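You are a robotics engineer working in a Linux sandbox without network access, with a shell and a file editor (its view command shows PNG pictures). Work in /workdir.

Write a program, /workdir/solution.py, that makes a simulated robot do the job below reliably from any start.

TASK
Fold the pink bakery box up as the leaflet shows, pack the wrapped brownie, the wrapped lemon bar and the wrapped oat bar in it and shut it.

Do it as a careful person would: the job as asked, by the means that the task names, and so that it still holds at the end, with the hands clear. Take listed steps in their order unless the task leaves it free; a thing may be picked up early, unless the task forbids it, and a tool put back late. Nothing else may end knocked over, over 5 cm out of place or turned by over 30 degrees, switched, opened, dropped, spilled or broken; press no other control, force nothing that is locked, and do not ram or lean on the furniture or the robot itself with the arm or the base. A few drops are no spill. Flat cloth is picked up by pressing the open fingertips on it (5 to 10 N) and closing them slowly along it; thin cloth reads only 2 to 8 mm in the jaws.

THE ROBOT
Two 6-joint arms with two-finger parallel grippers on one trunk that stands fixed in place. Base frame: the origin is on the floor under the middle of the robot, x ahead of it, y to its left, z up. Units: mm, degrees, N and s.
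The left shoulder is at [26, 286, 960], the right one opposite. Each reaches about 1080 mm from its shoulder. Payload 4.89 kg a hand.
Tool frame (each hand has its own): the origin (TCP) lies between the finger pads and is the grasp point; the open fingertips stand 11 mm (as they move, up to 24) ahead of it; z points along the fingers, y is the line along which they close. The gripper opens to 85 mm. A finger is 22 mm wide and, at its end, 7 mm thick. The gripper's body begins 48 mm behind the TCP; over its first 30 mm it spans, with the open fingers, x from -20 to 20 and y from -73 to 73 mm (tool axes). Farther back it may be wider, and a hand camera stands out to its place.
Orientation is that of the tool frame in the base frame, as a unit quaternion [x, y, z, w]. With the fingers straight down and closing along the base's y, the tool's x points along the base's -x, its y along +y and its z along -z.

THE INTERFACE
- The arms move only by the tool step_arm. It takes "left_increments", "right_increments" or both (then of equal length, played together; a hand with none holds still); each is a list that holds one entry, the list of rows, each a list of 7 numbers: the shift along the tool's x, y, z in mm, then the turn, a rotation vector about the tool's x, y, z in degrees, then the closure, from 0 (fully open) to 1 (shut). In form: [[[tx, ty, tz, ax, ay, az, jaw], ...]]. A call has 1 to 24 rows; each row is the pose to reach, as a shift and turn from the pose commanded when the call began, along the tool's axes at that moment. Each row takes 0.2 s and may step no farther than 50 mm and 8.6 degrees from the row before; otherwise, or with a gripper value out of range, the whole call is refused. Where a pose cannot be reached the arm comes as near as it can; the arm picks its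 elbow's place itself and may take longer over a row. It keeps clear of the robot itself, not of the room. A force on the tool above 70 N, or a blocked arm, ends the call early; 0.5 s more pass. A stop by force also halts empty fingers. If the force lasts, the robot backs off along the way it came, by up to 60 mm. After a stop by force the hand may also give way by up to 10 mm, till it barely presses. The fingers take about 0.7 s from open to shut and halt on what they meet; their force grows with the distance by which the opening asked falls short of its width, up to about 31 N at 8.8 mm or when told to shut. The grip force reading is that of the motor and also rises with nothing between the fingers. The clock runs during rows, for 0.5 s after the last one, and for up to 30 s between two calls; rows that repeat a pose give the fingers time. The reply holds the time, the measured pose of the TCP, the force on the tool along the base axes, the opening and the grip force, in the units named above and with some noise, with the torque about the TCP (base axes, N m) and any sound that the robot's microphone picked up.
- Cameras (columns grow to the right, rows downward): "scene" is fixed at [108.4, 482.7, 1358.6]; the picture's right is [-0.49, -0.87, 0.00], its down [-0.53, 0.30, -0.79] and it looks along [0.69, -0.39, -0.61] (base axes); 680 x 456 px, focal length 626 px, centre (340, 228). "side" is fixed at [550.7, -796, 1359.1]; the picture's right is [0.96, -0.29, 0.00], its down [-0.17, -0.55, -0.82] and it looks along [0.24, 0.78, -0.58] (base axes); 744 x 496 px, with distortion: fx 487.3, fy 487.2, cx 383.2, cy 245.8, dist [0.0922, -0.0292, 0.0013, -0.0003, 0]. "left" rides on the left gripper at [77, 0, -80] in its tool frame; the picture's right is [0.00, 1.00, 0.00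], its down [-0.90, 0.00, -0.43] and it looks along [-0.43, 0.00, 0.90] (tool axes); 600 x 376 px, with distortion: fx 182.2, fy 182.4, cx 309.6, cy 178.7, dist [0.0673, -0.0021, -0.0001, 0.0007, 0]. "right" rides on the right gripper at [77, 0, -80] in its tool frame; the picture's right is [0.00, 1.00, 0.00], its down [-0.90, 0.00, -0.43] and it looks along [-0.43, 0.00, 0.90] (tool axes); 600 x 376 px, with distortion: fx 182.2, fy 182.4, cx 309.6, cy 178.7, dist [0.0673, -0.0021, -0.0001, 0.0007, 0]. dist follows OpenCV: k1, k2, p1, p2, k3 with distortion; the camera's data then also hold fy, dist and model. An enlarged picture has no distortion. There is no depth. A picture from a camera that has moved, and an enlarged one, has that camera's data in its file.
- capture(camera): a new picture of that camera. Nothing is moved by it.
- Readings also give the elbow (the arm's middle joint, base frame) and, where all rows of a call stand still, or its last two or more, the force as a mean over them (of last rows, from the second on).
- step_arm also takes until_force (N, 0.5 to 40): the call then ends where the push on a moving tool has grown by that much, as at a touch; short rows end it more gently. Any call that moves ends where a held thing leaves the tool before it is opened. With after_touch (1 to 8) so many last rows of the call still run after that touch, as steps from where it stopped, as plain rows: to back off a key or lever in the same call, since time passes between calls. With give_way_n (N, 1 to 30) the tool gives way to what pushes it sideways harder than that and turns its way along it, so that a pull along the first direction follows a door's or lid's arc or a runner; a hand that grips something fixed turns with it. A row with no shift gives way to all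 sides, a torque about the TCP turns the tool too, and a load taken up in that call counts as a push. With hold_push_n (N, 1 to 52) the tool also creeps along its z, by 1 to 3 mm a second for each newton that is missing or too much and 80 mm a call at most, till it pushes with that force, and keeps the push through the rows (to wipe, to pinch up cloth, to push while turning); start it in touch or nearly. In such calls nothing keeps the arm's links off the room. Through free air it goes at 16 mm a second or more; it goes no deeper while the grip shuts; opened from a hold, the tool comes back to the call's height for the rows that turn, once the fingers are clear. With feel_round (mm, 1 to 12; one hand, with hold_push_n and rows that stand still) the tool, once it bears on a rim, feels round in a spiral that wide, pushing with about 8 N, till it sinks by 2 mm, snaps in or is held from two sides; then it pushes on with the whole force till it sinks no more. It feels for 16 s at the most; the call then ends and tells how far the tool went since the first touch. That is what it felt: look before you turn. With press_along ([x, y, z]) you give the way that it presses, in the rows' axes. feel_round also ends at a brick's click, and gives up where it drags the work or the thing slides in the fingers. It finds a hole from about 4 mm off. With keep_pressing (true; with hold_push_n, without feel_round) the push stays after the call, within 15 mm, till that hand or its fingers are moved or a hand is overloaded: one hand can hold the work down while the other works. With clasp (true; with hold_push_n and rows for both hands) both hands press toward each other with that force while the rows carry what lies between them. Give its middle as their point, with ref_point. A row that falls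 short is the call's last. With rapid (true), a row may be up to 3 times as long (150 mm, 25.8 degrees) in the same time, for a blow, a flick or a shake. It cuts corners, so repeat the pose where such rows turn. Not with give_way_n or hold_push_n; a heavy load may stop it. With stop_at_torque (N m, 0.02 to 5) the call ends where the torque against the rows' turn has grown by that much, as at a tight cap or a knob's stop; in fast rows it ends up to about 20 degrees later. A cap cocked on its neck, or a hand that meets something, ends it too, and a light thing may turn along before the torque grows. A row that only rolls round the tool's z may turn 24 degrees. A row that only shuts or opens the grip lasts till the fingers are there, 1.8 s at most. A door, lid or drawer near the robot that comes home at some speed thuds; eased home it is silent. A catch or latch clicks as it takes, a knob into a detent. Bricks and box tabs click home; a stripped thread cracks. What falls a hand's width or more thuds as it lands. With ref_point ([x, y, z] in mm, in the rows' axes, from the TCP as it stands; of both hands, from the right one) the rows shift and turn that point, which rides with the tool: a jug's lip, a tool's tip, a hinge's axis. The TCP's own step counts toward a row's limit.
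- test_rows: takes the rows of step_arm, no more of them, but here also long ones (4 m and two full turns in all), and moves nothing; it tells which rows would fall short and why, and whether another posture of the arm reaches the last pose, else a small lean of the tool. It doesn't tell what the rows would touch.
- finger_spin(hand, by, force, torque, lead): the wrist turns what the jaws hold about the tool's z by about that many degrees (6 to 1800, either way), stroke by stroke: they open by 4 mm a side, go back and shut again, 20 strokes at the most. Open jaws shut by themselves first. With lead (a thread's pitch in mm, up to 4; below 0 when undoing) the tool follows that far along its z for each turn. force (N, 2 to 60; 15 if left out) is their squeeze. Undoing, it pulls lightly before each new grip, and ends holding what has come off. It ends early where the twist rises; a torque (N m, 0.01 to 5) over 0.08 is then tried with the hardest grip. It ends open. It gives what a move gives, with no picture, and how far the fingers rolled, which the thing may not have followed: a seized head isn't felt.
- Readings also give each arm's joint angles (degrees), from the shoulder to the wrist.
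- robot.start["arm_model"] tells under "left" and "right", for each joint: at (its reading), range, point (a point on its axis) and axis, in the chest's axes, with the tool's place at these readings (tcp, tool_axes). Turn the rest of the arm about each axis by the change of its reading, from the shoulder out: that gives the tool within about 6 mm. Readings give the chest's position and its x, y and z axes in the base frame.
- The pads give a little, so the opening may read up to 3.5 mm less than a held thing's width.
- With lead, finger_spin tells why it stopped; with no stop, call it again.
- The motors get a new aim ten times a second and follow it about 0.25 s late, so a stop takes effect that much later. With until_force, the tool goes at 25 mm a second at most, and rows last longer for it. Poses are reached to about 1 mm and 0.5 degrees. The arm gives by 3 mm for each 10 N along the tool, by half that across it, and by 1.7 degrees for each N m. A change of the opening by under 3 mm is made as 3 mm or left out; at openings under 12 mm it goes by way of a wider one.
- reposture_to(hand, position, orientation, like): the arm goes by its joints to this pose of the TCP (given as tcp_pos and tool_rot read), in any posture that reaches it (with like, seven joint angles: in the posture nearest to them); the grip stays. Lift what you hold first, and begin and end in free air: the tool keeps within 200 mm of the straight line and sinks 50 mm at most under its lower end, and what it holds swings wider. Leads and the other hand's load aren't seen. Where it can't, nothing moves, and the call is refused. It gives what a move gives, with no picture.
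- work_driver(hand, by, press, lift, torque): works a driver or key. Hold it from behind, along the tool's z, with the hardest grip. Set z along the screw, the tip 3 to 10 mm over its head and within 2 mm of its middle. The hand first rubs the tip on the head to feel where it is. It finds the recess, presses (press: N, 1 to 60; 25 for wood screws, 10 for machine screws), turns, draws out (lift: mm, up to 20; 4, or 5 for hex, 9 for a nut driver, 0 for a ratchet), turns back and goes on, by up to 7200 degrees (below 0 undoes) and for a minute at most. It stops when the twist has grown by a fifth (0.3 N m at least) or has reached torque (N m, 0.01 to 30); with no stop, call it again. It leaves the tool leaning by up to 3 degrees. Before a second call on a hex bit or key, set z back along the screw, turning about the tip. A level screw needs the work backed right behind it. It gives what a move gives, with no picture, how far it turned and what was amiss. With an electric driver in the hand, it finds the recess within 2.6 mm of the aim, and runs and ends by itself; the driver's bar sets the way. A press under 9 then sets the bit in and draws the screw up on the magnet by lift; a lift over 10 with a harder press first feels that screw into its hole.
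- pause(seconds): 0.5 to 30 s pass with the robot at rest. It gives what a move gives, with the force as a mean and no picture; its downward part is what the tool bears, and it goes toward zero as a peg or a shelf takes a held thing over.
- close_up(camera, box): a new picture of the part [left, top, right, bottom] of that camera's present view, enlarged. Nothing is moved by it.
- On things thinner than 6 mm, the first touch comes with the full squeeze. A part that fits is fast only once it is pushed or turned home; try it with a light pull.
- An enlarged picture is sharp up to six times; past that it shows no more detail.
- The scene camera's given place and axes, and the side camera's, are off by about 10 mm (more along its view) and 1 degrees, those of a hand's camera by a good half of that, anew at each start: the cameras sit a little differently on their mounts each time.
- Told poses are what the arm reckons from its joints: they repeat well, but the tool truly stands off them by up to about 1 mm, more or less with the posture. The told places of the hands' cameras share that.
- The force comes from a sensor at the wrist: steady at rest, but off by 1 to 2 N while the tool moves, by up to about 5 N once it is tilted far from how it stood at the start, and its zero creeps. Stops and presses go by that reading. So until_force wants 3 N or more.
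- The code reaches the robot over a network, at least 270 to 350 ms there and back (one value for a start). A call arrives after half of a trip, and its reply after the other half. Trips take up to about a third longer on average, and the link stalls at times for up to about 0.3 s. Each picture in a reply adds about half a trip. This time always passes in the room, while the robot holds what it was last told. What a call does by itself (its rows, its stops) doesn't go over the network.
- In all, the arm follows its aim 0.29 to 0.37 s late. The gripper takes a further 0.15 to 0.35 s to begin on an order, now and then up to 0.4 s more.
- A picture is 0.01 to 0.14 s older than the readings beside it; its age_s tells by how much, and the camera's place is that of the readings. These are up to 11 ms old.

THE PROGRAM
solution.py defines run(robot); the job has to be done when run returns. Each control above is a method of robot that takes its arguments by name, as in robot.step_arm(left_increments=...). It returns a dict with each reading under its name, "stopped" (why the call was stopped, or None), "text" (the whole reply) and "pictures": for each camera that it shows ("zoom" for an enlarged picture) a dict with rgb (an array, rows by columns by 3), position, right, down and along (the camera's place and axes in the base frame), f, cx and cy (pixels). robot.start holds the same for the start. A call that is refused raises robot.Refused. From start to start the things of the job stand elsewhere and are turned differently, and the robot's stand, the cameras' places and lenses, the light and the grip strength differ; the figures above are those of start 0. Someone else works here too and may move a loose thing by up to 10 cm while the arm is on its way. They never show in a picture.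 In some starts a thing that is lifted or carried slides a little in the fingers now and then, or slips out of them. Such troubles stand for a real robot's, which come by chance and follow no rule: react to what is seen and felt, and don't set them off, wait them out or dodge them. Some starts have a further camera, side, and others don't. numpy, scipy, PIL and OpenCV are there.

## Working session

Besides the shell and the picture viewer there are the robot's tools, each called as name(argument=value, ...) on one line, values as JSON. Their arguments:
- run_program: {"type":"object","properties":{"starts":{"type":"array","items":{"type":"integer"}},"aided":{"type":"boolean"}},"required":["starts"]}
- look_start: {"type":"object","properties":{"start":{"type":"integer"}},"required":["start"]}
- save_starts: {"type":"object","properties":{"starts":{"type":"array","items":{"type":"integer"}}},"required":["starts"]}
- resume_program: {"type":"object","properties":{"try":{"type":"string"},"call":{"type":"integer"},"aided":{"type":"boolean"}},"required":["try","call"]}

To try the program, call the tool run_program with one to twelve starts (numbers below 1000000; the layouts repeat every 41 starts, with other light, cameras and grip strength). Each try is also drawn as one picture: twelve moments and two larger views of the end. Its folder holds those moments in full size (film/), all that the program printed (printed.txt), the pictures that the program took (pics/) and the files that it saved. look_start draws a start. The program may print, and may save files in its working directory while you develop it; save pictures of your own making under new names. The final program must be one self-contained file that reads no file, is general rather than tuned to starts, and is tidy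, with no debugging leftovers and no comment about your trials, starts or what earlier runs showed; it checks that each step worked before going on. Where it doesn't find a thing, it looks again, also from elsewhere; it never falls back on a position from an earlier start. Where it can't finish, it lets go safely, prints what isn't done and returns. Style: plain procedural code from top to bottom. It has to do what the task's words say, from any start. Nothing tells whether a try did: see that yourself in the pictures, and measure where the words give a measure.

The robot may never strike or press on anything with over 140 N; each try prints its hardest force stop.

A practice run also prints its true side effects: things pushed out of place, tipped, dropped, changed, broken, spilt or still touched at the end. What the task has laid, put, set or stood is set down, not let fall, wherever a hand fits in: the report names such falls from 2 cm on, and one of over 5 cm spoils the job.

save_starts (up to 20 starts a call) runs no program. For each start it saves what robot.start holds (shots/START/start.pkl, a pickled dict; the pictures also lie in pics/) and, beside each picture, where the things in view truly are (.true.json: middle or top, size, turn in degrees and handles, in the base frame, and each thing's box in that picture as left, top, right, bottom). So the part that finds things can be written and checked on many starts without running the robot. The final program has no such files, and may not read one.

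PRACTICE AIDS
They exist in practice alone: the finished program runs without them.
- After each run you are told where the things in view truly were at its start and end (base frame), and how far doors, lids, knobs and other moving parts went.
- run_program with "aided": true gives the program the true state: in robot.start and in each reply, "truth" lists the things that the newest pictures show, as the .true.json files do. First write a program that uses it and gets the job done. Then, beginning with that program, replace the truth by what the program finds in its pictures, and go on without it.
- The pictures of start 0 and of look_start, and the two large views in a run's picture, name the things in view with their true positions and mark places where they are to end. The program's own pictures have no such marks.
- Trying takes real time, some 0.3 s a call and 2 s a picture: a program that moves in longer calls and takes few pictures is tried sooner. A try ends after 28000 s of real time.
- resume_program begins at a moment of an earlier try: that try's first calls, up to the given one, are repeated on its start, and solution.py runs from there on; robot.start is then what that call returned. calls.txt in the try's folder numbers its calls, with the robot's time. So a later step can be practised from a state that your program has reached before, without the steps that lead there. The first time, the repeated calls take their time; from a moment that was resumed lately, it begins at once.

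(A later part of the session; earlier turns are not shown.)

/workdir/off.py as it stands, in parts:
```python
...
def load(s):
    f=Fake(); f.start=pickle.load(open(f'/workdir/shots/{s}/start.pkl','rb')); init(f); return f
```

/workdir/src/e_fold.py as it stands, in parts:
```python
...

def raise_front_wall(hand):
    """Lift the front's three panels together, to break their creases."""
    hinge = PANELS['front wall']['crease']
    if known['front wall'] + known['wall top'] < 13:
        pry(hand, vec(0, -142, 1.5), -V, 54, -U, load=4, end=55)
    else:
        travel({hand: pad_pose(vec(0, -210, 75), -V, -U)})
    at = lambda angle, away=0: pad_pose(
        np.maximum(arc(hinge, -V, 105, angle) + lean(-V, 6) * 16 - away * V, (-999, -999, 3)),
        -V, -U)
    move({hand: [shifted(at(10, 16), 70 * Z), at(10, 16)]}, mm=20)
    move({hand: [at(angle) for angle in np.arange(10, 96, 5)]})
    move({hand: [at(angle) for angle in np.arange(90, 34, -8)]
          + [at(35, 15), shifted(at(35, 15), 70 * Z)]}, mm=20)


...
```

```bash
cd /workdir && for s in 14 7 31 9 24 12 35; do echo "== $s"; awk '/=== fold_front/{n++} n==1' runs/029_start$s/log.txt | awk '/=== crease/{exit} {print}' | grep -E "roll_front|lock_front|>>>|^fit" | awk '!(/^fit/ && !/wall/)' | sed 's/_front_wall//; s/stopped in row [0-9]* ([a-z]* hand): touch; the commanded pose now//' | cut -c1-150 | head -14; done
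```

```text
== 14
[141 399s roll] R[0.5,-73.7,35.6] e=[0,9,19] F=[-6.7,20.5,38.7] g=28.8/29.5  LFE=89 IW=108 WT=26 LS=84 FW=89 RS=84 RFE=89
[143 404s lock] R[-33.4,-82.7,18.8] F=[2.6,5.1,1.2] g=14.7/2.2  IW=122 WT=51 LS=88 FW=90 RS=88
[147 413s lock] L[48.5,-81.9,58.3] e=[0,0,10] F=[1.0,-0.5,1.4] g=0.0/27.2  
[148 416s lock] L[48.8,-82.0,56.6] F=[-2.7,2.3,23.1] g=0.0/26.8  IW=110 WT=63
[149 419s lock] R[-33.6,-86.0,18.8] e=[1,-2,1] F=[2.2,-5.2,0.3] g=9.6/35.8  IW=111 WT=69
[150 423s lock] R[-34.3,-83.8,18.8] F=[-1.0,0.6,0.3] g=28.0/0.0  IW=109 BW=-1
[151 425s lock] R[-33.9,-84.1,18.6] F=[0.9,0.1,-0.3] g=15.2/1.2  
[152 428s lock] L[49.7,-82.2,56.0] F=[-1.9,2.9,32.6] g=0.0/27.2  WT=70
[153 431s lock] R[-34.4,-86.1,19.3] e=[1,-2,1] F=[-1.1,-5.0,0.7] g=9.9/37.1  IW=108 WT=72
[154 434s lock] R[-34.0,-83.8,18.5] F=[0.0,1.2,1.1] g=28.5/0.1 heard: click, click IW=90 WT=90 LS=89 RS=89
[156 438s lock] R[-63.3,-84.5,81.9] F=[-0.2,1.6,0.4] g=28.5/0.1  BW=-0
fit#[19] q=0.93 [698.7, -111.6, 88.2] err=[0.7, -0.6, 0.2] {'front wall': 89}  
== 7
[173 451s roll] L[0.8,-75.4,27.0] e=[1,7,11] F=[-4.2,16.8,21.7] g=59.6/13.7  RS=83 LS=83 RFE=89 FW=89 WT=25 IW=105 LFE=89
[174 455s lock] L[-27.0,-83.1,27.2] e=[7,0,9] F=[17.8,-1.3,13.6] g=21.2/14.0  RS=86 LS=86 WT=48 IW=114
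[178 464s lock] R[47.6,-82.4,57.3] e=[0,0,9] F=[0.4,0.1,1.7] g=0.0/10.6 stopped in row 12 (right hand): touch; the commanded pose no FW=90 WT=49 IW=12
[179 467s lock] R[47.8,-82.9,56.3] F=[-5.8,4.2,24.2] g=0.0/10.2  WT=55 IW=116
[180 470s lock] L[-32.7,-85.5,19.9] e=[2,-2,2] F=[1.2,-4.9,-1.0] g=10.4/20.0  BW=-1 RS=88 LS=88 WT=61 IW=119
[181 473s lock] L[-33.7,-83.6,19.7] F=[0.4,0.7,-1.3] g=28.1/0.6  FW=89 WT=71 IW=92
[182 475s lock] L[-33.9,-84.2,19.6] F=[-1.1,-2.3,-1.2] g=17.3/3.4  WT=75 IW=95
[183 478s lock] R[48.9,-82.5,54.2] F=[-4.0,4.2,32.7] g=0.0/10.3  
[184 481s lock] L[-33.6,-84.2,19.9] F=[-1.1,-2.2,-1.2] g=17.3/16.3  
[185 483s lock] L[-33.8,-83.6,20.8] e=[1,0,3] F=[0.3,-0.2,-1.1] g=28.1/0.0  
[186 486s lock] L[-33.2,-84.1,20.0] F=[3.0,-1.7,-1.0] g=17.6/3.7  BW=-0
[187 489s lock] R[49.4,-82.8,54.0] F=[-6.7,6.1,41.1] g=0.0/9.6  
[188 491s lock] L[-33.0,-84.6,20.3] e=[2,-1,2] F=[3.2,-2.0,-1.4] g=17.3/19.8  
[189 494s lock] L[-34.4,-83.5,20.3] e=[0,0,2] F=[0.2,0.3,-0.9] g=28.1/0.0  WT=77 IW=93
== 31
[169 456s roll] L[1.3,-74.9,35.0] e=[1,8,19] F=[-8.1,18.8,37.3] g=27.9/25.2  IW=108 WT=28 FW=89 RFE=89 LFE=89 RS=84 LS=84
[171 462s lock] L[-33.9,-82.5,18.6] F=[4.1,1.4,0.2] g=14.9/2.6  IW=122 WT=51 FW=90 RS=88 LS=88
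[175 470s lock] R[48.0,-82.4,58.8] e=[0,0,11] F=[0.4,0.0,1.1] g=0.0/23.8 stopped in row 11 (right hand): touch; the commanded pose no 
[176 473s lock] R[48.0,-82.6,57.4] F=[-5.6,4.3,24.6] g=0.0/23.9  IW=109 WT=63
[177 476s lock] L[-34.7,-85.2,18.8] F=[3.2,-6.5,-0.3] g=9.6/22.8  WT=71
[178 479s lock] L[-35.1,-82.8,19.1] F=[0.1,-2.2,-0.6] g=28.5/0.1 heard: click, click IW=98 WT=81 RS=89 LS=89
[180 483s lock] L[-64.3,-83.3,81.9] F=[0.2,-2.3,-0.8] g=28.5/0.0  
fit#[24] q=0.77 [698.1, 106.1, -87.6] err=[1.1, 0.1, -0.6] {'front wall': 88}  
== 9
[243 568s roll] L[0.2,-75.4,32.6] e=[0,7,16] F=[-6.8,16.2,33.0] g=27.5/16.7  RS=84 RFE=89 FW=89 WT=31 LS=84 IW=108 LFE=89
[245 574s lock] L[-34.4,-82.0,18.3] F=[1.5,4.4,0.2] g=16.0/2.5  RS=87 FW=90 WT=49 LS=87 IW=121
[249 582s lock] R[47.1,-81.9,58.1] e=[-1,0,10] F=[-0.1,0.7,0.5] g=0.0/14.9 stopped in row 12 (right hand): touch; the commanded pose no WT=48
[250 585s lock] R[47.5,-82.7,56.9] F=[-7.4,3.4,23.3] g=0.0/15.1  WT=57 IW=113
[251 588s lock] L[-34.1,-84.9,18.2] F=[1.7,-3.6,-0.1] g=9.5/15.6  WT=63 IW=117
[252 591s lock] L[-34.8,-83.4,18.7] F=[-0.6,1.5,0.1] g=28.8/0.5  BW=-1 FW=89 WT=75 IW=88
[253 593s lock] L[-34.9,-83.1,18.5] F=[1.0,0.2,0.7] g=17.5/5.6  WT=78 IW=91
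[254 597s lock] R[49.0,-82.3,54.5] F=[-6.0,4.5,31.7] g=0.0/14.8  
[255 599s lock] L[-34.6,-83.8,18.8] F=[1.6,-2.0,1.5] g=16.0/21.2  WT=75 IW=96
[256 602s lock] L[-35.1,-83.5,18.6] F=[-0.6,0.5,0.6] g=27.5/0.0  
[257 604s lock] L[-34.6,-83.9,18.9] F=[1.2,-1.5,0.8] g=16.5/3.4  
[258 608s lock] R[49.3,-82.6,54.7] F=[-6.0,5.2,39.7] g=0.0/14.9  IW=95
[259 610s lock] L[-34.5,-84.1,19.2] F=[1.3,-3.4,0.9] g=16.0/21.2  BW=-0
[260 613s lock] L[-35.8,-83.6,18.9] F=[-0.9,1.2,0.5] g=28.0/0.1  WT=76
== 24
[160 450s roll] R[0.1,-73.8,35.5] e=[0,9,19] F=[-8.1,18.3,39.8] g=30.0/19.9  LFE=89 IW=106 LS=83 WT=27 RS=83 FW=89 RFE=89
[162 456s lock] R[-34.8,-82.4,18.0] F=[0.3,4.4,-2.3] g=15.6/2.2  IW=120 LS=88 WT=51 RS=88 FW=90
[166 465s lock] L[47.8,-81.6,58.2] e=[0,1,10] F=[-0.6,-0.5,1.8] g=0.0/15.2  WT=49
[167 469s lock] L[48.0,-82.7,57.5] F=[-5.5,3.2,23.6] g=0.0/15.4  IW=117 WT=54
[168 472s lock] R[-33.8,-85.0,18.8] F=[3.4,-2.9,-1.2] g=9.5/24.8  IW=120 WT=60
[169 475s lock] R[-34.6,-83.3,18.4] F=[0.4,2.2,-1.3] g=28.5/0.6  IW=91 WT=73 FW=89
[170 478s lock] R[-34.8,-83.4,18.4] F=[-2.2,1.7,-1.3] g=17.5/6.4  IW=94 WT=76
[171 481s lock] L[49.1,-82.4,55.2] F=[-5.9,4.3,32.6] g=0.0/15.9  
[172 484s lock] R[-34.7,-83.8,18.6] F=[0.1,-3.0,-1.2] g=16.3/19.0  IW=96 WT=75
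[173 487s lock] R[-34.8,-82.8,18.5] F=[0.0,1.1,-1.4] g=28.1/0.0  
[174 490s lock] R[-34.1,-83.9,18.7] F=[2.5,-1.4,-1.7] g=16.7/2.5  
[175 493s lock] L[49.7,-82.9,55.3] F=[-5.9,4.6,39.7] g=0.0/14.8  IW=95
[176 496s lock] R[-34.1,-83.9,19.0] F=[1.4,-2.3,-0.7] g=16.3/20.3  
[177 499s lock] R[-34.4,-82.9,19.2] F=[0.3,0.9,-0.9] g=28.5/0.1  WT=76
== 12
[168 475s roll] R[0.3,-74.7,33.7] e=[0,8,17] F=[-7.8,17.8,34.1] g=28.1/15.0  LFE=89 LS=84 RS=84 FW=89 RFE=89 WT=30 IW=107
[170 481s lock] R[-33.8,-82.5,18.7] F=[2.0,2.3,1.8] g=15.1/2.9  LS=88 RS=88 FW=90 WT=50 IW=121
[174 490s lock] L[48.2,-82.7,59.6] e=[0,-1,12] F=[-0.2,0.6,1.3] g=0.0/11.7  
[175 493s lock] L[48.5,-82.6,58.5] F=[-5.2,3.4,22.9] g=0.0/11.6  WT=61 IW=111
[176 496s lock] R[-33.6,-84.7,18.9] F=[3.0,-3.6,0.6] g=9.5/15.3  WT=68 IW=112
[177 499s lock] R[-33.7,-83.0,19.2] F=[0.4,-0.8,0.5] g=27.5/0.0  WT=70 IW=109
[178 502s lock] R[-34.1,-82.9,19.0] F=[0.2,-0.5,0.3] g=14.5/0.0  
[179 505s lock] L[49.5,-82.8,57.5] F=[-4.3,4.2,31.8] g=0.0/12.1  
[180 508s lock] R[-34.6,-84.7,19.3] F=[-0.8,-4.5,1.4] g=9.5/21.9  WT=73 IW=107
[181 512s lock] R[-34.3,-83.3,19.6] F=[-0.0,-0.5,0.3] g=28.4/0.0 heard: click, click LS=89 RS=89 WT=90 IW=90
[183 517s lock] R[-63.6,-83.4,82.6] F=[-0.1,-0.5,0.2] g=28.4/0.0  
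fit#[24] q=0.95 [713.3, -108.8, 90.3] err=[2.3, 0.2, 0.3] {'front wall': 89}  
== 35
[195 507s roll] R[0.6,-75.2,35.1] e=[1,8,19] F=[-8.8,16.3,39.6] g=27.6/37.1  LS=84 LFE=89 RS=84 FW=89 RFE=89 WT=28 IW=109
[197 513s lock] R[-33.6,-82.2,18.9] F=[3.3,4.7,-0.4] g=14.0/2.2  LS=88 RS=88 FW=90 WT=51 IW=122
[201 521s lock] L[48.6,-81.8,58.1] e=[1,0,10] F=[1.1,0.5,0.4] g=0.0/35.0  
[202 525s lock] L[48.7,-82.4,57.4] F=[-4.7,5.5,23.7] g=0.0/34.5  WT=57 IW=115
[203 528s lock] R[-33.4,-85.0,18.6] F=[2.9,-3.5,-0.1] g=9.1/38.4  WT=62 IW=117
[204 531s lock] R[-33.9,-83.6,18.4] F=[1.1,1.2,-0.4] g=28.1/0.6  FW=89 WT=74 IW=91
[205 534s lock] R[-34.1,-83.7,18.2] F=[-0.8,1.3,-0.8] g=16.9/10.3  WT=76 IW=94
[206 537s lock] L[49.7,-82.9,55.4] F=[-3.5,5.8,30.8] g=0.0/35.1  
[207 540s lock] R[-34.1,-85.8,18.4] e=[1,-2,0] F=[-0.2,-5.3,-0.5] g=9.6/43.5  FW=90 WT=73 IW=107
[208 542s lock] R[-34.3,-83.5,19.0] F=[1.7,0.1,-0.3] g=28.1/0.1 heard: click, click LS=89 BW=-2 RS=89 WT=90 IW=90
[210 546s lock] R[-63.5,-84.0,81.6] F=[0.8,0.6,-0.1] g=28.1/0.1  BW=-0
fit#[27] q=0.93 [707.2, -108.3, 92.5] err=[4.2, 0.7, 0.5] {'front wall': 88}  
```

```bash
cd /workdir && for r in runs/0{08,09,10,11,12,13,14,15,16,17,18,19}_start14; do n=$(grep -c "click" $r/printed.txt); echo "$r clicks=$n lines=$(wc -l < $r/printed.txt)"; done; ls runs/029_start14/pics | head -5; cat rect.py | head -30
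```

```text
runs/008_start14 clicks=0 lines=12
runs/009_start14 clicks=0 lines=15
runs/010_start14 clicks=0 lines=30
runs/011_start14 clicks=0 lines=43
runs/012_start14 clicks=0 lines=15
runs/013_start14 clicks=0 lines=28
runs/014_start14 clicks=0 lines=33
runs/015_start14 clicks=0 lines=56
runs/016_start14 clicks=0 lines=22
runs/017_start14 clicks=0 lines=27
runs/018_start14 clicks=0 lines=24
runs/019_start14 clicks=0 lines=11
000_left.json
000_left.png
000_right.json
000_right.png
000_scene.json
import numpy as np, cv2, pickle, json, glob
from PIL import Image, ImageDraw
def project(p,P):
    d=P-np.asarray(p['position'])
    z=d@np.asarray(p['along']); x=d@np.asarray(p['right'])/z; y=d@np.asarray(p['down'])/z
    if p.get('dist') is not None:
        k1,k2,p1,p2,k3=p['dist']; r2=x*x+y*y
        r2=np.minimum(r2,6)
        g=1+k1*r2+k2*r2*r2+k3*r2**3
        x,y=x*g+2*p1*x*y+p2*(r2+2*x*x),y*g+p1*(r2+2*y*y)+2*p2*x*y
    u=p['f']*x+p['cx']; v=p.get('fy',p['f'])*y+p['cy']
    u=np.where(z>1,u,-1e4)
    return np.stack([u,v],-1)
def top(p,x0=450,x1=1300,y0=-800,y1=800,z=741,res=2.0):
    xs=np.arange(x1,x0,-res); ys=np.arange(y1,y0,-res)
    X,Y=np.meshgrid(xs,ys,indexing='ij')
    uv=project(p,np.stack([X,Y,np.full_like(X,z)],-1)).astype(np.float32)-0.5
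    return cv2.remap(p['rgb'],uv[...,0],uv[...,1],cv2.INTER_LINEAR)
def loadpic(f):
    p=json.load(open(f[:-4]+'.json')); p['rgb']=np.array(Image.open(f).convert('RGB'))
    for k in ['position','right','down','along']: p[k]=np.array(p[k],float)
    return p
if __name__=='__main__':
    for part in range(2):
        ims=[]
        for s in range(part*20,part*20+20):
            st=pickle.load(open(f'shots/{s}/start.pkl','rb'))
            m=Image.fromarray(top(st['pictures']['scene'],res=3.2)); d=ImageDraw.Draw(m); d.text((2,2),str(s),fill=(255,255,0))
            for x in range(500,1300,100): d.line([0,(1300-x)/3.2,8,(1300-x)/3.2],fill=(0,255,0))
            d.line([250,0,250,266],fill=(0,255,0))
```

```bash
cd /workdir && grep -l -i "click" runs/*/printed.txt runs/*/calls.txt | tr '\n' ' '; for r in runs/0{08,09,10,11,12}_start14; do echo "== $r"; cut -c1-200 $r/printed.txt | tail -14; done | head -90
```

```text
runs/020_start14/printed.txt == runs/008_start14
[3 t=5.1] L p=[775.9, -97.0, 758.9] e=[-0.1, 0.5, -0.4]/0.2 F=[-0.2, 0.2, 0.0] g=85.1 R p=[602.3, -135.9, 764.8] e=[-0.2, 0.4, 0.1]/0.4 F=[-0.5, 0.6, 0.1] g=0.0  {}
[4 t=6.6] L p=[775.8, -97.5, 753.7] e=[-0.2, 0.0, 5.4]/0.1 F=[-2.9, 1.9, 9.0] g=85.6  {}
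[6 t=10.1] R p=[610.5, -135.4, 766.6] e=[-3.0, 0.0, 1.9]/0.4 F=[1.0, -0.6, 3.9] g=0.0 stopped in row 9 (right hand): the force on the tool changed by as much as was asked; the commanded pose now lies 
edge [-147.94251186    0.20374357    2.5000963 ]
[7 t=11.7] R p=[610.2, -135.3, 765.8] e=[-1.0, 0.3, 1.1]/0.3 F=[-2.7, -0.2, 8.7] g=0.0  {}
[8 t=13.2] R p=[610.2, -135.3, 765.8] e=[-1.7, 0.3, 1.1]/0.3 F=[-2.6, 0.1, 8.7] g=0.0  {}
[9 t=14.8] R p=[610.7, -135.3, 765.9] e=[-1.9, 0.2, 1.2]/0.3 F=[-3.7, 0.4, 8.8] g=0.0  {}
[10 t=16.3] R p=[611.3, -135.1, 765.9] e=[-2.0, 0.4, 1.2]/0.3 F=[-3.6, 0.2, 8.5] g=0.0  {}
[11 t=17.5] R p=[612.0, -135.2, 766.3] e=[-1.3, 0.2, -0.3]/0.3 F=[-1.3, -0.4, 6.1] g=0.0  {}
[12 t=18.6] R p=[612.0, -135.2, 766.7] e=[-1.4, 0.2, -1.7]/0.3 F=[-0.3, 0.0, 2.4] g=0.0  {}
[13 t=19.8] R p=[612.7, -135.4, 770.0] e=[-1.0, 0.0, -1.2]/0.3 F=[-0.7, 0.6, 0.0] g=0.0  {}
47.27107214927673
== runs/009_start14
[4 t=6.8] L p=[795.3, -85.8, 753.6] e=[0.2, 0.2, 7.3]/0.2 F=[-3.5, 2.0, 12.6] g=85.6  {}
[5 t=9.1] R p=[621.0, -134.7, 768.4] e=[-0.1, 0.1, 5.0]/0.2 F=[0.8, 0.3, 1.0] g=43.2 stopped in row 7 (right hand): the force on the tool changed by as much as was asked; the commanded pose now lies o
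z0 0.9674789438389553
[7 t=11.0] R p=[621.0, -134.7, 768.4] e=[-0.1, 0.1, -0.3]/0.3 F=[0.5, 0.5, 0.3] g=43.2  {}
[8 t=14.8] R p=[633.0, -133.5, 769.7] e=[-2.0, 0.2, 1.0]/0.3 F=[-0.8, 0.6, 3.1] g=43.2 stopped in row 14 (right hand): the force on the tool changed by as much as was asked; the commanded pose now lie
edge [-140.02859083    0.32350203    2.28782137]
[9 t=16.3] R p=[633.3, -133.6, 769.6] e=[-0.4, 0.2, 0.9]/0.2 F=[-2.3, 1.6, 4.3] g=43.2  {}
[10 t=17.9] R p=[633.4, -133.7, 769.6] e=[-1.0, 0.1, 0.9]/0.4 F=[-3.1, 1.7, 4.5] g=43.5  {}
[11 t=19.5] R p=[634.1, -133.8, 769.7] e=[-1.0, -0.1, 1.0]/0.4 F=[-3.4, 1.7, 6.0] g=43.5  {}
[12 t=21.0] R p=[635.5, -133.7, 769.7] e=[-0.3, -0.0, 1.0]/0.4 F=[-3.4, -1.4, 8.0] g=43.5  {}
[13 t=22.2] R p=[635.6, -133.8, 770.0] e=[-0.2, -0.1, -0.5]/0.3 F=[-1.7, 0.1, 4.2] g=43.2  {}
[14 t=23.4] R p=[636.2, -134.2, 770.7] e=[0.3, -0.5, -1.7]/0.2 F=[0.4, 0.5, -0.2] g=43.2  {}
[15 t=24.6] R p=[636.4, -134.3, 773.4] e=[0.2, -0.7, -1.8]/0.2 F=[-0.8, 0.8, -0.3] g=43.2  {}
50.96558952331543
== runs/010_start14
[21 t=35.3] R p=[565.4, -136.8, 746.4] e=[0.0, 0.0, 0.0]/0.0 F=[-6.2, 2.6, 3.3] g=0.0 stops so far: 2, the hardest at 84 N | stopped in row 3 (right hand): the force on the tool passed its limit at 72
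[22 t=37.2] R p=[565.5, -136.4, 746.8] e=[-22.2, -0.4, 3.7]/2.4 F=[-5.3, 2.6, 4.1] g=0.0 stops so far: 3, the hardest at 84 N | stopped in row 4 (right hand): the force on the tool passed its limit at
[23 t=38.6] R p=[565.3, -136.6, 746.2] e=[0.0, 0.0, 0.0]/0.0 F=[-5.4, 1.9, 3.4] g=0.0 stops so far: 4, the hardest at 84 N | stopped in row 3 (right hand): the force on the tool passed its limit at 72
[24 t=40.2] R p=[566.0, -136.8, 749.1] e=[-22.5, -0.8, 9.2]/5.4 F=[-3.4, 2.1, 3.4] g=0.0 stops so far: 5, the hardest at 93 N | stopped in row 3 (right hand): the force on the tool passed its limit at
[25 t=41.6] R p=[565.0, -136.9, 746.1] e=[0.0, 0.0, 0.0]/0.0 F=[-7.5, 2.5, 4.5] g=0.0 stops so far: 6, the hardest at 93 N | stopped in row 3 (right hand): the force on the tool passed its limit at 71
[26 t=43.1] R p=[566.0, -136.8, 748.6] e=[-20.9, -0.7, -1.0]/4.7 F=[-4.7, 2.5, 2.8] g=0.0 stops so far: 7, the hardest at 93 N | stopped in row 3 (right hand): the force on the tool passed its limit a
[27 t=44.5] R p=[565.4, -136.7, 747.0] e=[0.0, 0.0, 0.0]/0.0 F=[-7.1, 2.7, 3.7] g=0.0 stops so far: 8, the hardest at 93 N | stopped in row 3 (right hand): the force on the tool passed its limit at 72
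[28 t=45.8] R p=[565.8, -137.0, 748.8] e=[-25.4, -1.2, -20.0]/3.6 F=[-6.2, 2.4, 4.2] g=0.0 stops so far: 9, the hardest at 93 N | stopped in row 3 (right hand): the force on the tool passed its limit 
[29 t=47.2] R p=[565.3, -137.0, 748.0] e=[0.0, 0.0, 0.0]/0.0 F=[-7.0, 2.7, 3.9] g=0.0 stops so far: 10, the hardest at 93 N | stopped in row 3 (right hand): the force on the tool passed its limit at 7
[30 t=48.5] R p=[566.8, -136.3, 751.3] e=[-37.7, -1.6, -32.0]/8.5 F=[-7.7, 0.4, 3.3] g=0.0 stops so far: 11, the hardest at 93 N | stopped in row 3 (right hand): the force on the tool passed its limit
[31 t=52.5] R p=[566.7, -136.4, 751.1] e=[-0.1, -0.1, -0.2]/0.4 F=[-7.7, 0.4, 2.8] g=0.0 stops so far: 11, the hardest at 93 N {'left side': 1.2}
[32 t=54.0] R p=[565.3, -136.8, 748.3] e=[0.0, 0.0, 0.0]/0.0 F=[-7.0, 3.3, 3.8] g=0.0 stops so far: 12, the hardest at 93 N | stopped in row 4 (right hand): the force on the tool passed its limit at 7
[33 t=55.4] R p=[567.7, -136.1, 751.4] e=[-55.6, -2.8, -37.7]/11.6 F=[-9.3, 0.9, 3.4] g=0.0 stops so far: 13, the hardest at 112 N | stopped in row 3 (right hand): the force on the tool passed its lim
113.69802975654602
== runs/011_start14
[35 t=76.6] R p=[586.7, -136.2, 783.1] e=[0.4, -0.3, -0.2]/0.3 F=[1.6, 2.7, 0.9] g=0.0  {'left side': 63.4}
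[36 t=80.4] R p=[586.6, -136.2, 783.2] e=[0.3, -0.3, -0.1]/0.2 F=[1.9, 2.6, 0.8] g=0.0  {'left side': 63.4}
Traceback (most recent call last):
  File "solution.py", line 173, in run
    go(right=[pose(a) for a in np.arange(max(lo-30,-5),amax+1,5)]+[pose(amax)]*3,quiet=True); report(['right'],S['reply'])
    ~~^^^^^^^^^^^^^^^^^^^^^^^^^^^^^^^^^^^^^^^^^^^^^^^^^^^^^^^^^^^^^^^^^^^^^^^^^^^^^^^^^^^^^^
  File "solution.py", line 64, in go
    if r['stopped'] and 'passed its limit' in r['text']: raise RuntimeError('force: '+extra(r))
                                                         ^^^^^^^^^^^^^^^^^^^^^^^^^^^^^^^^^^^^^^
RuntimeError: force: stops so far: 1, the hardest at 80 N | stopped in row 3 (right hand): the force on the tool passed its limit at 80 N (the readings are from after the
== runs/012_start14
[ 727. -126.  740.]
[4 t=89.6] L p=[726.1, -126.7, 763.1] e=[-7.7, -1.8, -17.4]/1.4 F=[4.2, -0.5, -0.5] g=84.8 stopped in row 1 (left hand): the held thing left the tool; the commanded pose is now the measured one {'left
[5 t=93.2] L p=[780.2, -102.9, 758.0] e=[-0.6, -0.0, 0.7]/0.2 F=[0.0, 0.0, 0.4] g=85.1  {'left side': 66.3}
[6 t=95.2] L p=[780.5, -103.3, 753.1] e=[-0.3, -0.4, -4.2]/0.4 F=[-9.8, 3.5, 29.7] g=85.6  {'left side': 65.6}
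[7 t=99.3] R p=[655.7, -140.7, 782.8] e=[11.0, 0.1, -11.2]/1.2 F=[-2.5, 1.9, 1.0] g=0.0  {'left side': 86.6}
[8 t=102.0] R p=[597.5, -144.5, 764.7] e=[12.5, -0.3, -11.5]/1.3 F=[2.0, 1.5, 4.9] g=0.0  {'left side': 64.7}
[9 t=106.3] R p=[669.6, -140.1, 776.2] e=[11.0, -0.1, -8.7]/1.2 F=[-4.6, 2.2, 6.1] g=0.0  {'left side': 117.0}
[10 t=108.8] R p=[606.1, -143.8, 774.7] e=[11.6, -0.2, -13.0]/1.1 F=[0.1, 3.0, 0.6] g=0.0  {'left side': 66.5}
[11 t=112.9] R p=[670.0, -139.8, 775.9] e=[11.4, 0.2, -9.0]/1.4 F=[-3.7, 1.4, 5.7] g=0.0  {'left side': 118.1}
[12 t=121.7] R p=[670.2, -139.8, 775.8] e=[11.6, 0.2, -9.1]/1.4 F=[-3.2, 1.5, 5.8] g=0.0  {'left side': 118.1}
[13 t=124.2] R p=[606.7, -143.9, 775.1] e=[12.2, -0.3, -12.6]/1.1 F=[0.9, 2.7, 0.4] g=0.0  {'left side': 69.6}
[14 t=129.0] R p=[677.8, -138.3, 771.9] e=[9.9, 1.1, -1.5]/1.9 F=[-11.1, 1.6, 20.6] g=0.0  {'left side': 141.6, 'left front ear': -13.4, 'left back ear': -13.4}
[16 t=132.3] R p=[621.9, -142.8, 783.4] e=[12.1, -0.0, -12.3]/1.1 F=[1.1, 2.9, 0.6] g=0.0  {'left side': 79.2, 'left front ear': -3.1, 'left back ear': -3.1}
95.20899891853333
```

```bash
cd /workdir && awk '/=== crease/{n++} n==1' runs/029_start14/log.txt | cut -c1-170; for s in 14 12 31 35 7 9 24; do echo "== $s"; grep -A0 " pry\]" runs/029_start$s/log.txt | sed 's/stopped in row [0-9]* ([a-z]* hand): touch.*now/T/; s/stopped in row.*no /T/; s/ g=[0-9./]*//; s/ pry//; s/ e=\[[^]]*\]//; s/^\[[0-9]* [0-9]*s\]//' | head -15 | paste - - - - - | cut -c1-260; done
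```

```text
=== crease_back_wall at call 159 t=444
[162 453s pin] R[0.5,184.2,8.6] F=[1.0,0.3,-1.0] g=45.1/0.0  
[163 456s pin] R[1.4,184.4,7.0] F=[-4.6,-4.5,34.3] g=47.7/10.0  
[165 462s pry] L[-0.1,332.4,2.2] e=[0,0,4] F=[-0.4,-0.1,1.9] g=45.6/0.7 stopped in row 9 (left hand): touch; the commanded pose now  
[166 464s pry] L[-0.3,333.1,2.2] F=[1.3,-1.2,1.9] g=45.6/0.1  
[167 467s pry] L[-0.1,324.8,2.2] e=[0,7,1] F=[-0.8,2.4,1.8] g=46.1/1.6 stopped in row 11 (left hand): touch; the commanded pose now 
[168 469s pry] L[-0.1,323.6,1.9] e=[0,4,0] F=[-0.6,13.2,1.1] g=47.7/6.8  
[170 477s pry] L[0.4,316.3,42.7] F=[1.1,-0.7,0.0] g=45.6/0.0  LF=18
[171 478s get_behind] L[0.9,336.8,50.3] F=[0.5,-0.7,0.3] g=45.6/0.1  
[172 480s get_behind] L[0.4,331.7,4.6] F=[0.5,-0.3,0.5] g=45.6/0.1  
[173 482s crease_back_wall] L[0.3,313.1,22.3] F=[-1.1,4.3,0.5] g=46.4/2.3  LF=42
[177 489s pin] R[0.3,0.2,8.3] F=[1.8,-0.6,0.8] g=44.5/0.0  LF=20
[178 491s pin] R[1.2,0.4,7.1] F=[-4.1,-0.6,35.4] g=46.7/7.7  
[180 501s crease_back_wall] L[0.5,49.4,247.4] F=[0.9,-0.4,-0.2] g=55.7/0.1  
crease back wall 44
[182 505s crease_back_wall] L[0.7,291.5,129.1] F=[1.0,-0.8,0.2] g=55.7/0.0  
[184 514s pin] L[0.9,229.9,8.2] F=[3.2,-1.9,4.5] g=45.6/0.2  
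[185 517s pin] L[2.0,229.8,7.2] F=[0.6,-0.1,13.2] g=45.6/1.9  
[186 524s pause] L[2.1,229.8,7.1] F=[-0.5,-1.4,15.3] g=46.1/2.3 R[1.6,0.4,7.2] F=[-2.1,0.0,34.7] g=46.7/7.4  
snap crease_back_wall 
fit#[22] q=0.52 [699.3, -122.2, 87.8] err=[1.3, -0.2, -0.2]   
fit#[22] q=0.94 [699.3, -122.2, 88.0] err=[1.3, -0.2, -0.0] {'back wall': 0, 'flap': 20}  
== 14
 R[-130.9,-25.2,-0.2] F=[-0.3,1.2,2.3] T 	 R[-130.9,-25.3,-0.2] F=[-0.5,1.4,2.0]  	 R[-121.5,-24.9,-0.1] F=[-1.3,0.9,2.1] T	 R[-119.2,-25.7,-0.1] F=[-11.4,0.6,2.5]  	 R[-109.3,-25.1,49.1] F=[0.5,0.4,0.3]  LS=18
--	 R[132.3,-24.8,2.1] F=[0.3,1.2,0.2] T 	 R[130.4,-24.9,2.2] F=[-0.1,1.1,0.8]  	 R[123.5,-25.2,2.2] F=[2.4,-0.0,0.9] T 	 R[122.1,-25.5,3.0] F=[15.0,0.4,-0.4]  RS=1
 R[111.7,-24.5,50.2] F=[-0.1,0.4,-0.9]  RS=18	--	 R[-0.1,-181.5,2.5] F=[0.3,0.9,0.8] T 	 R[-0.0,-181.5,2.5] F=[0.4,0.3,0.2]  	 R[-0.1,-173.8,2.4] F=[-2.1,-0.7,0.7] T
== 12
 R[-129.3,-25.5,-0.8] F=[-1.3,-0.1,3.5]  	 R[-129.6,-25.4,-0.6] F=[-1.0,-1.0,2.2]  	 R[-122.9,-25.3,-0.6] F=[-4.2,-1.0,3.8] T	 R[-120.5,-25.5,-1.3] F=[-12.2,-2.0,4.6]  	 R[-110.9,-25.2,48.7] F=[0.2,0.2,-0.1]  LS=19
--	 R[131.4,-23.7,2.0] F=[-0.6,-0.6,1.5] T 	 R[129.9,-25.1,2.2] F=[-0.1,1.3,2.7]  	 R[123.1,-25.2,1.9] F=[0.8,-0.9,1.5] T 	 R[120.8,-25.5,2.1] F=[14.0,0.9,-0.1]  
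 R[111.4,-25.4,49.6] F=[-0.9,0.0,-0.4]  RS=18	--	 R[-0.5,-181.4,2.3] F=[-0.2,0.1,1.4] T 	 R[0.0,-181.4,2.3] F=[-2.0,0.3,2.1]  	 R[-0.0,-174.3,2.1] F=[-2.1,-3.0,1.4] T
== 31
 L[-131.1,-24.9,2.1] F=[-0.5,-0.9,1.7] T  	 L[-130.7,-25.2,2.2] F=[-0.4,0.3,1.1]  	 L[-122.0,-25.3,2.1] F=[-2.5,-2.1,0.6] T 	 L[-120.2,-25.4,1.6] F=[-12.5,-3.2,3.8]  	 L[-109.5,-25.7,50.0] F=[0.0,-0.4,-0.7]  RS=17
--	 L[132.3,-24.7,2.1] F=[0.6,-0.1,0.5] T  	 L[130.3,-25.7,2.2] F=[0.9,0.5,0.8]  	 L[123.3,-25.5,2.1] F=[0.8,-0.2,0.1] T 	 L[121.7,-25.7,2.7] F=[14.4,-0.8,-0.8]  
 L[111.7,-25.2,50.4] F=[0.2,0.5,-0.8]  LS=18	--	 L[0.2,-181.3,2.1] F=[-0.8,-0.1,0.9] T  	 L[0.1,-182.3,2.2] F=[0.2,0.9,1.0]  	 L[-0.4,-174.2,2.2] F=[-1.9,-1.9,1.4] T 
== 35
 R[-130.5,-24.9,0.1] F=[0.3,0.3,1.8] T 	 R[-130.2,-24.9,-0.2] F=[-0.6,-0.9,3.5]  	 R[-123.9,-25.5,-0.1] F=[-1.5,1.2,2.2] T 	 R[-121.9,-25.1,-0.8] F=[-10.5,-3.6,3.8]  	 R[-111.2,-24.8,49.9] F=[0.8,-0.2,0.6]  LS=19
--	 R[131.6,-24.4,2.6] F=[0.8,0.2,1.7] T 	 R[130.5,-25.1,2.8] F=[1.6,-0.2,1.8]  	 R[121.8,-25.3,2.6] F=[3.6,-1.0,1.2] T	 R[120.5,-25.0,3.2] F=[14.7,0.3,0.7]  
 R[110.2,-25.2,51.0] F=[-0.1,0.2,0.1]  RS=17	--	 R[0.3,-181.5,2.6] F=[0.5,0.7,2.0] T 	 R[0.3,-181.5,2.6] F=[0.1,0.3,1.8]  	 R[-0.1,-175.0,2.5] F=[1.7,-1.8,1.4] T 
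== 7
 L[-130.5,-25.1,-1.3] F=[-1.4,-0.7,1.2]  	 L[-130.5,-25.0,-1.3] F=[-1.1,-0.7,1.3]  	 L[-121.5,-24.6,-1.3] F=[-3.2,-1.5,2.2] T RS=-1	 L[-119.1,-25.4,-1.8] F=[-11.5,-0.3,3.3]  	 L[-109.5,-25.4,48.9] F=[-0.8,-0.4,-0.1]  RS=18
--	 L[132.0,-26.2,1.7] F=[-0.4,-1.0,1.1] T  	 L[129.9,-25.2,1.6] F=[0.4,-0.8,3.1]  	 L[123.5,-24.9,1.7] F=[0.9,-0.9,2.7] T  	 L[121.5,-25.2,0.9] F=[13.5,-0.3,0.9]  
 L[111.4,-25.2,49.2] F=[-0.8,-0.8,0.2]  LS=18	--	 L[0.3,-181.4,2.0] F=[-0.7,-1.1,1.8] T  	 L[0.0,-182.3,1.8] F=[0.2,0.0,1.7]  	 L[0.0,-174.5,1.7] F=[-1.5,-2.7,2.1] T 
== 9
 L[-130.5,-25.3,-0.8] F=[-0.1,0.1,2.3]  	 L[-130.4,-25.4,-0.7] F=[-0.5,0.8,2.0]  	 L[-122.2,-25.7,-0.8] F=[-1.6,1.1,1.2] T 	 L[-120.4,-25.6,-1.0] F=[-12.3,-3.0,1.8]  	 L[-108.8,-24.9,48.0] F=[0.3,0.0,0.0]  RS=20
--	 L[131.7,-25.1,1.3] F=[1.0,0.0,1.0] T  	 L[130.1,-25.1,1.8] F=[0.8,-0.1,0.9]  	 L[122.5,-24.4,1.4] F=[0.8,0.4,1.0] T 	 L[120.0,-25.4,1.9] F=[13.4,2.8,-0.1]  
 L[110.5,-25.6,49.8] F=[-0.0,0.1,-0.6]  LS=18	--	 L[0.3,-181.5,1.5] F=[-0.5,0.6,1.8] T  	 L[-0.4,-181.4,1.8] F=[0.1,0.0,1.5]  	 L[0.1,-175.3,1.7] F=[-1.9,-1.0,1.8] T  
== 24
 R[-130.2,-24.8,-0.2] F=[-1.2,0.7,1.9] T 	 R[-130.6,-25.0,-0.2] F=[0.6,-0.4,1.0]  	 R[-121.7,-24.6,-0.3] F=[-0.8,-0.3,1.2] T	 R[-120.1,-25.0,-0.3] F=[-11.9,-0.5,4.2]  	 R[-109.5,-24.7,49.8] F=[0.4,-0.3,-0.6]  LS=19
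--	 R[131.0,-24.2,2.5] F=[0.5,-1.3,1.4] T 	 R[130.0,-25.2,2.8] F=[0.5,-0.3,1.1]  	 R[123.0,-25.4,2.4] F=[1.6,0.8,0.7] T	 R[121.7,-25.4,3.0] F=[13.3,-0.7,-0.2]  
 R[111.6,-25.0,51.1] F=[0.1,-0.2,-0.1]  RS=18	--	 R[-0.5,-181.4,2.4] F=[1.1,0.3,0.9] T 	 R[-0.1,-181.9,2.6] F=[0.3,0.8,1.6]  	 R[0.2,-175.1,2.5] F=[-0.6,-1.4,0.5] T 
```

```bash
cd /workdir && sed -n '1,/=== fold_sides/p' runs/029_start9/log.txt | grep -vE "^fit|slide" | cut -c1-130 | sed 's/ F=\[[^]]*\]//g' | head -70; grep -B2 ">>> a pose" runs/029_start24/log.txt | cut -c1-200; for s in 14 7 12 31 35 0 24; do echo -n "$s: "; sed -n '1,/=== fold_sides/p' runs/029_start$s/log.txt | grep -E "pick_up" | awk 'NR%4==3{printf "%s ", $(NF)} END{print ""}'; done
```

```text
bars#1  [700, 298, 124]e(3,-1,3)
bars#2  [896, -524, 52]e(12,-5,8) [642, -440, 74]e(1,1,-1)
bars#9  [644, -444, 68]e(3,-3,-7)
bars#10 
bars#11  [644, -444, 68]e(3,-3,-7)
bars#12 
bars#13  [644, -442, 68]e(3,-1,-7)
bars#14 
>>> a bar was not where it had been seen.
[30 52s let_go] L[-259.0,-272.4,209.7] g=45.2/0.1  
[31 55s let_go] R[-103.5,374.3,126.7] g=85.2/0.0  
bars#15  [700, 298, 124]e(3,-1,3)
bars#16  [868, -510, 50]e(-16,9,6) [642, -440, 74]e(1,1,-1)
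bars#17  [644, -444, 74]e(3,-3,-1)
bars#18 
bars#19  [646, -442, 68]e(5,-1,-7)
bars#20 
bars#21  [644, -444, 68]e(3,-3,-7)
bars#22 
>>> a bar was not where it had been seen.
[48 81s let_go] L[-258.4,-272.7,210.2] g=45.2/0.1  
[49 84s let_go] R[-101.7,375.9,126.3] g=85.2/0.1  
bars#23  [700, 298, 124]e(3,-1,3)
bars#24  [896, -524, 52]e(12,-5,8) [642, -440, 74]e(1,1,-1)
bars#25  [644, -442, 68]e(3,-1,-7)
bars#26 
bars#27  [644, -444, 68]e(3,-3,-7)
bars#28 
bars#29  [644, -444, 68]e(3,-3,-7)
bars#30 
>>> a bar was not where it had been seen.
[66 110s let_go] L[-259.5,-272.1,210.1] g=45.2/0.0  
[67 112s let_go] R[-102.2,375.0,127.3] g=85.2/0.0  
bars#31  [698, 298, 124]e(1,-1,3)
bars#32  [896, -524, 52]e(12,-5,8) [642, -442, 74]e(1,-1,-1)
bars#33  [644, -444, 68]e(3,-3,-7)
bars#34 
bars#35  [644, -444, 68]e(3,-3,-7)
bars#36 
bars#37  [644, -444, 68]e(3,-3,-7)
bars#38 
>>> a bar was not where it had been seen.
[84 138s let_go] L[-258.3,-272.3,210.3] g=45.2/0.1  
[85 141s let_go] R[-102.2,376.4,126.7] g=85.2/0.0  
bars#39  [698, 298, 124]e(1,-1,3)
bars#40  [896, -524, 52]e(12,-5,8) [642, -440, 74]e(1,1,-1)
bars#41  [644, -444, 68]e(3,-3,-7)
bars#42 
bars#43  [644, -444, 68]e(3,-3,-7)
bars#44  [646, -440, 68]e(5,1,-7)
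[98 162s pick_up] R[-100.6,371.7,31.8] g=66.5/0.0  
[99 165s pick_up] R[-100.8,371.6,12.0] g=66.5/0.0  
[100 168s pick_up] R[-100.8,371.7,5.0] g=38.8/0.8  
[101 170s pick_up] R[-100.7,371.9,46.9] g=38.8/0.6  
holds True
true bars {'brownie': ([-101.0, 375.0, 49.0], -7, 0), 'lemon': ([149.0, 386.0, 9.0], -31, 0), 'oat': ([-243.0, -356.0, 9.0], 46, 0
[104 175s carry] R[-83.3,402.9,40.6] g=38.8/1.0  
holds True
true bars {'brownie': ([-84.0, 405.0, 40.0], -7, 0), 'lemon': ([149.0, 386.0, 9.0], -31, 0), 'oat': ([-243.0, -356.0, 9.0], 46, 0)
[106 176s carry] R[-83.4,402.8,22.6] g=38.8/0.3  
[107 179s set_down] R[-83.3,402.7,7.0] e=[0,0,2] g=38.8/1.1 stopped in row 6 (right hand): touch; the commanded p
[108 181s set_down] R[-83.2,402.7,11.1] g=60.8/0.1  
[109 183s set_down] R[-83.0,403.1,85.9] g=60.8/0.1  
bars#47  [698, 296, 122]e(1,-3,1)
bars#48  [698, 296, 122]e(1,-3,1)
[115 191s pick_up] L[-241.8,-352.2,31.7] g=66.5/0.1  
[116 194s pick_up] L[-241.5,-352.4,12.2] g=66.5/0.0  
[117 197s pick_up] L[-241.5,-352.3,5.0] g=39.5/2.0  
[118 200s pick_up] L[-241.9,-352.0,46.4] g=39.2/2.1  
holds True
bars#11  [990, 358, 90]e(-4,-3,34)
[24 50s travel] L[286.4,410.8,116.1] e=[-3,-2,-17] F=[-0.3,-0.4,0.0] g=85.1/0.1 left hand out of reach, approached as far as the arm can: ro 
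>>> a pose is out of reach.
14: g=38.4/5.4 
7: g=39.6/1.5 g=39.2/1.9 g=39.2/3.3 
12: g=40.0/3.5 g=39.6/2.0 
31: g=39.1/3.0 g=38.8/0.5 
35: g=39.3/0.3 g=38.5/6.2 
0: g=39.1/0.4 
24: g=39.1/1.7 
```

```bash
cd /workdir && cat tb.py; python3 - <<'E'
import pickle
from PIL import Image
fs=['runs/029_start9/c02.pkl','runs/029_start9/c09.pkl','runs/029_start9/c10.pkl','runs/029_start24/c11.pkl']
m=Image.new('RGB',(1200,752))
for i,f in enumerate(fs):
    m.paste(Image.fromarray(pickle.load(open(f,'rb'))[0]['rgb']),(600*(i%2),376*(i//2)))
m.save('/tmp/m.png')
E
```

```text
import pickle,glob,numpy as np,time,sys
exec(''.join(open(f).read() for f in sorted(glob.glob('src/[a-y]_*.py'))))
for run in sorted(glob.glob(sys.argv[1])):
  o=''
  for f in sorted(glob.glob(run+'/c*.pkl')):
    p,hand,kn,mir,truth,w=pickle.load(open(f,'rb')); known.update(kn); state['mirror']=mir
    if not truth: continue
    T=[vec(*t['centre'][:2],t['yaw']) for t in truth if t['name'].startswith('wrapped') and t['centre'][2]<751]
    if not T: continue
    pic=classify(p,hand)
    if p['position'][2]>1150:
        side=1 if hand=='left' else -1; s=find_bars(pic,(820, side * 340), 300, 350); want=[t for t in T if t[1]*side>0]
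    elif 'pick_up' in w or 'hover_over' in w or 'run' in w and p['position'][2]>870:
        b=min(T,key=lambda t:np.linalg.norm(t[:2]-p['position'][:2])); s=find_bars(pic,b,130,130); want=[b]
    else: continue
    miss=[t for t in want if not any(np.linalg.norm((x-t)[:2])<20 for x in s)]
    false=[x for x in s if not any(np.linalg.norm((x-t)[:2])<20 for t in T)]
    o+=f" {f[-6:-4]}"+(f"MISS{miss}" if miss else '')+(f"FALSE{np.round(false)}" if false else '')
  print(run,o)
```

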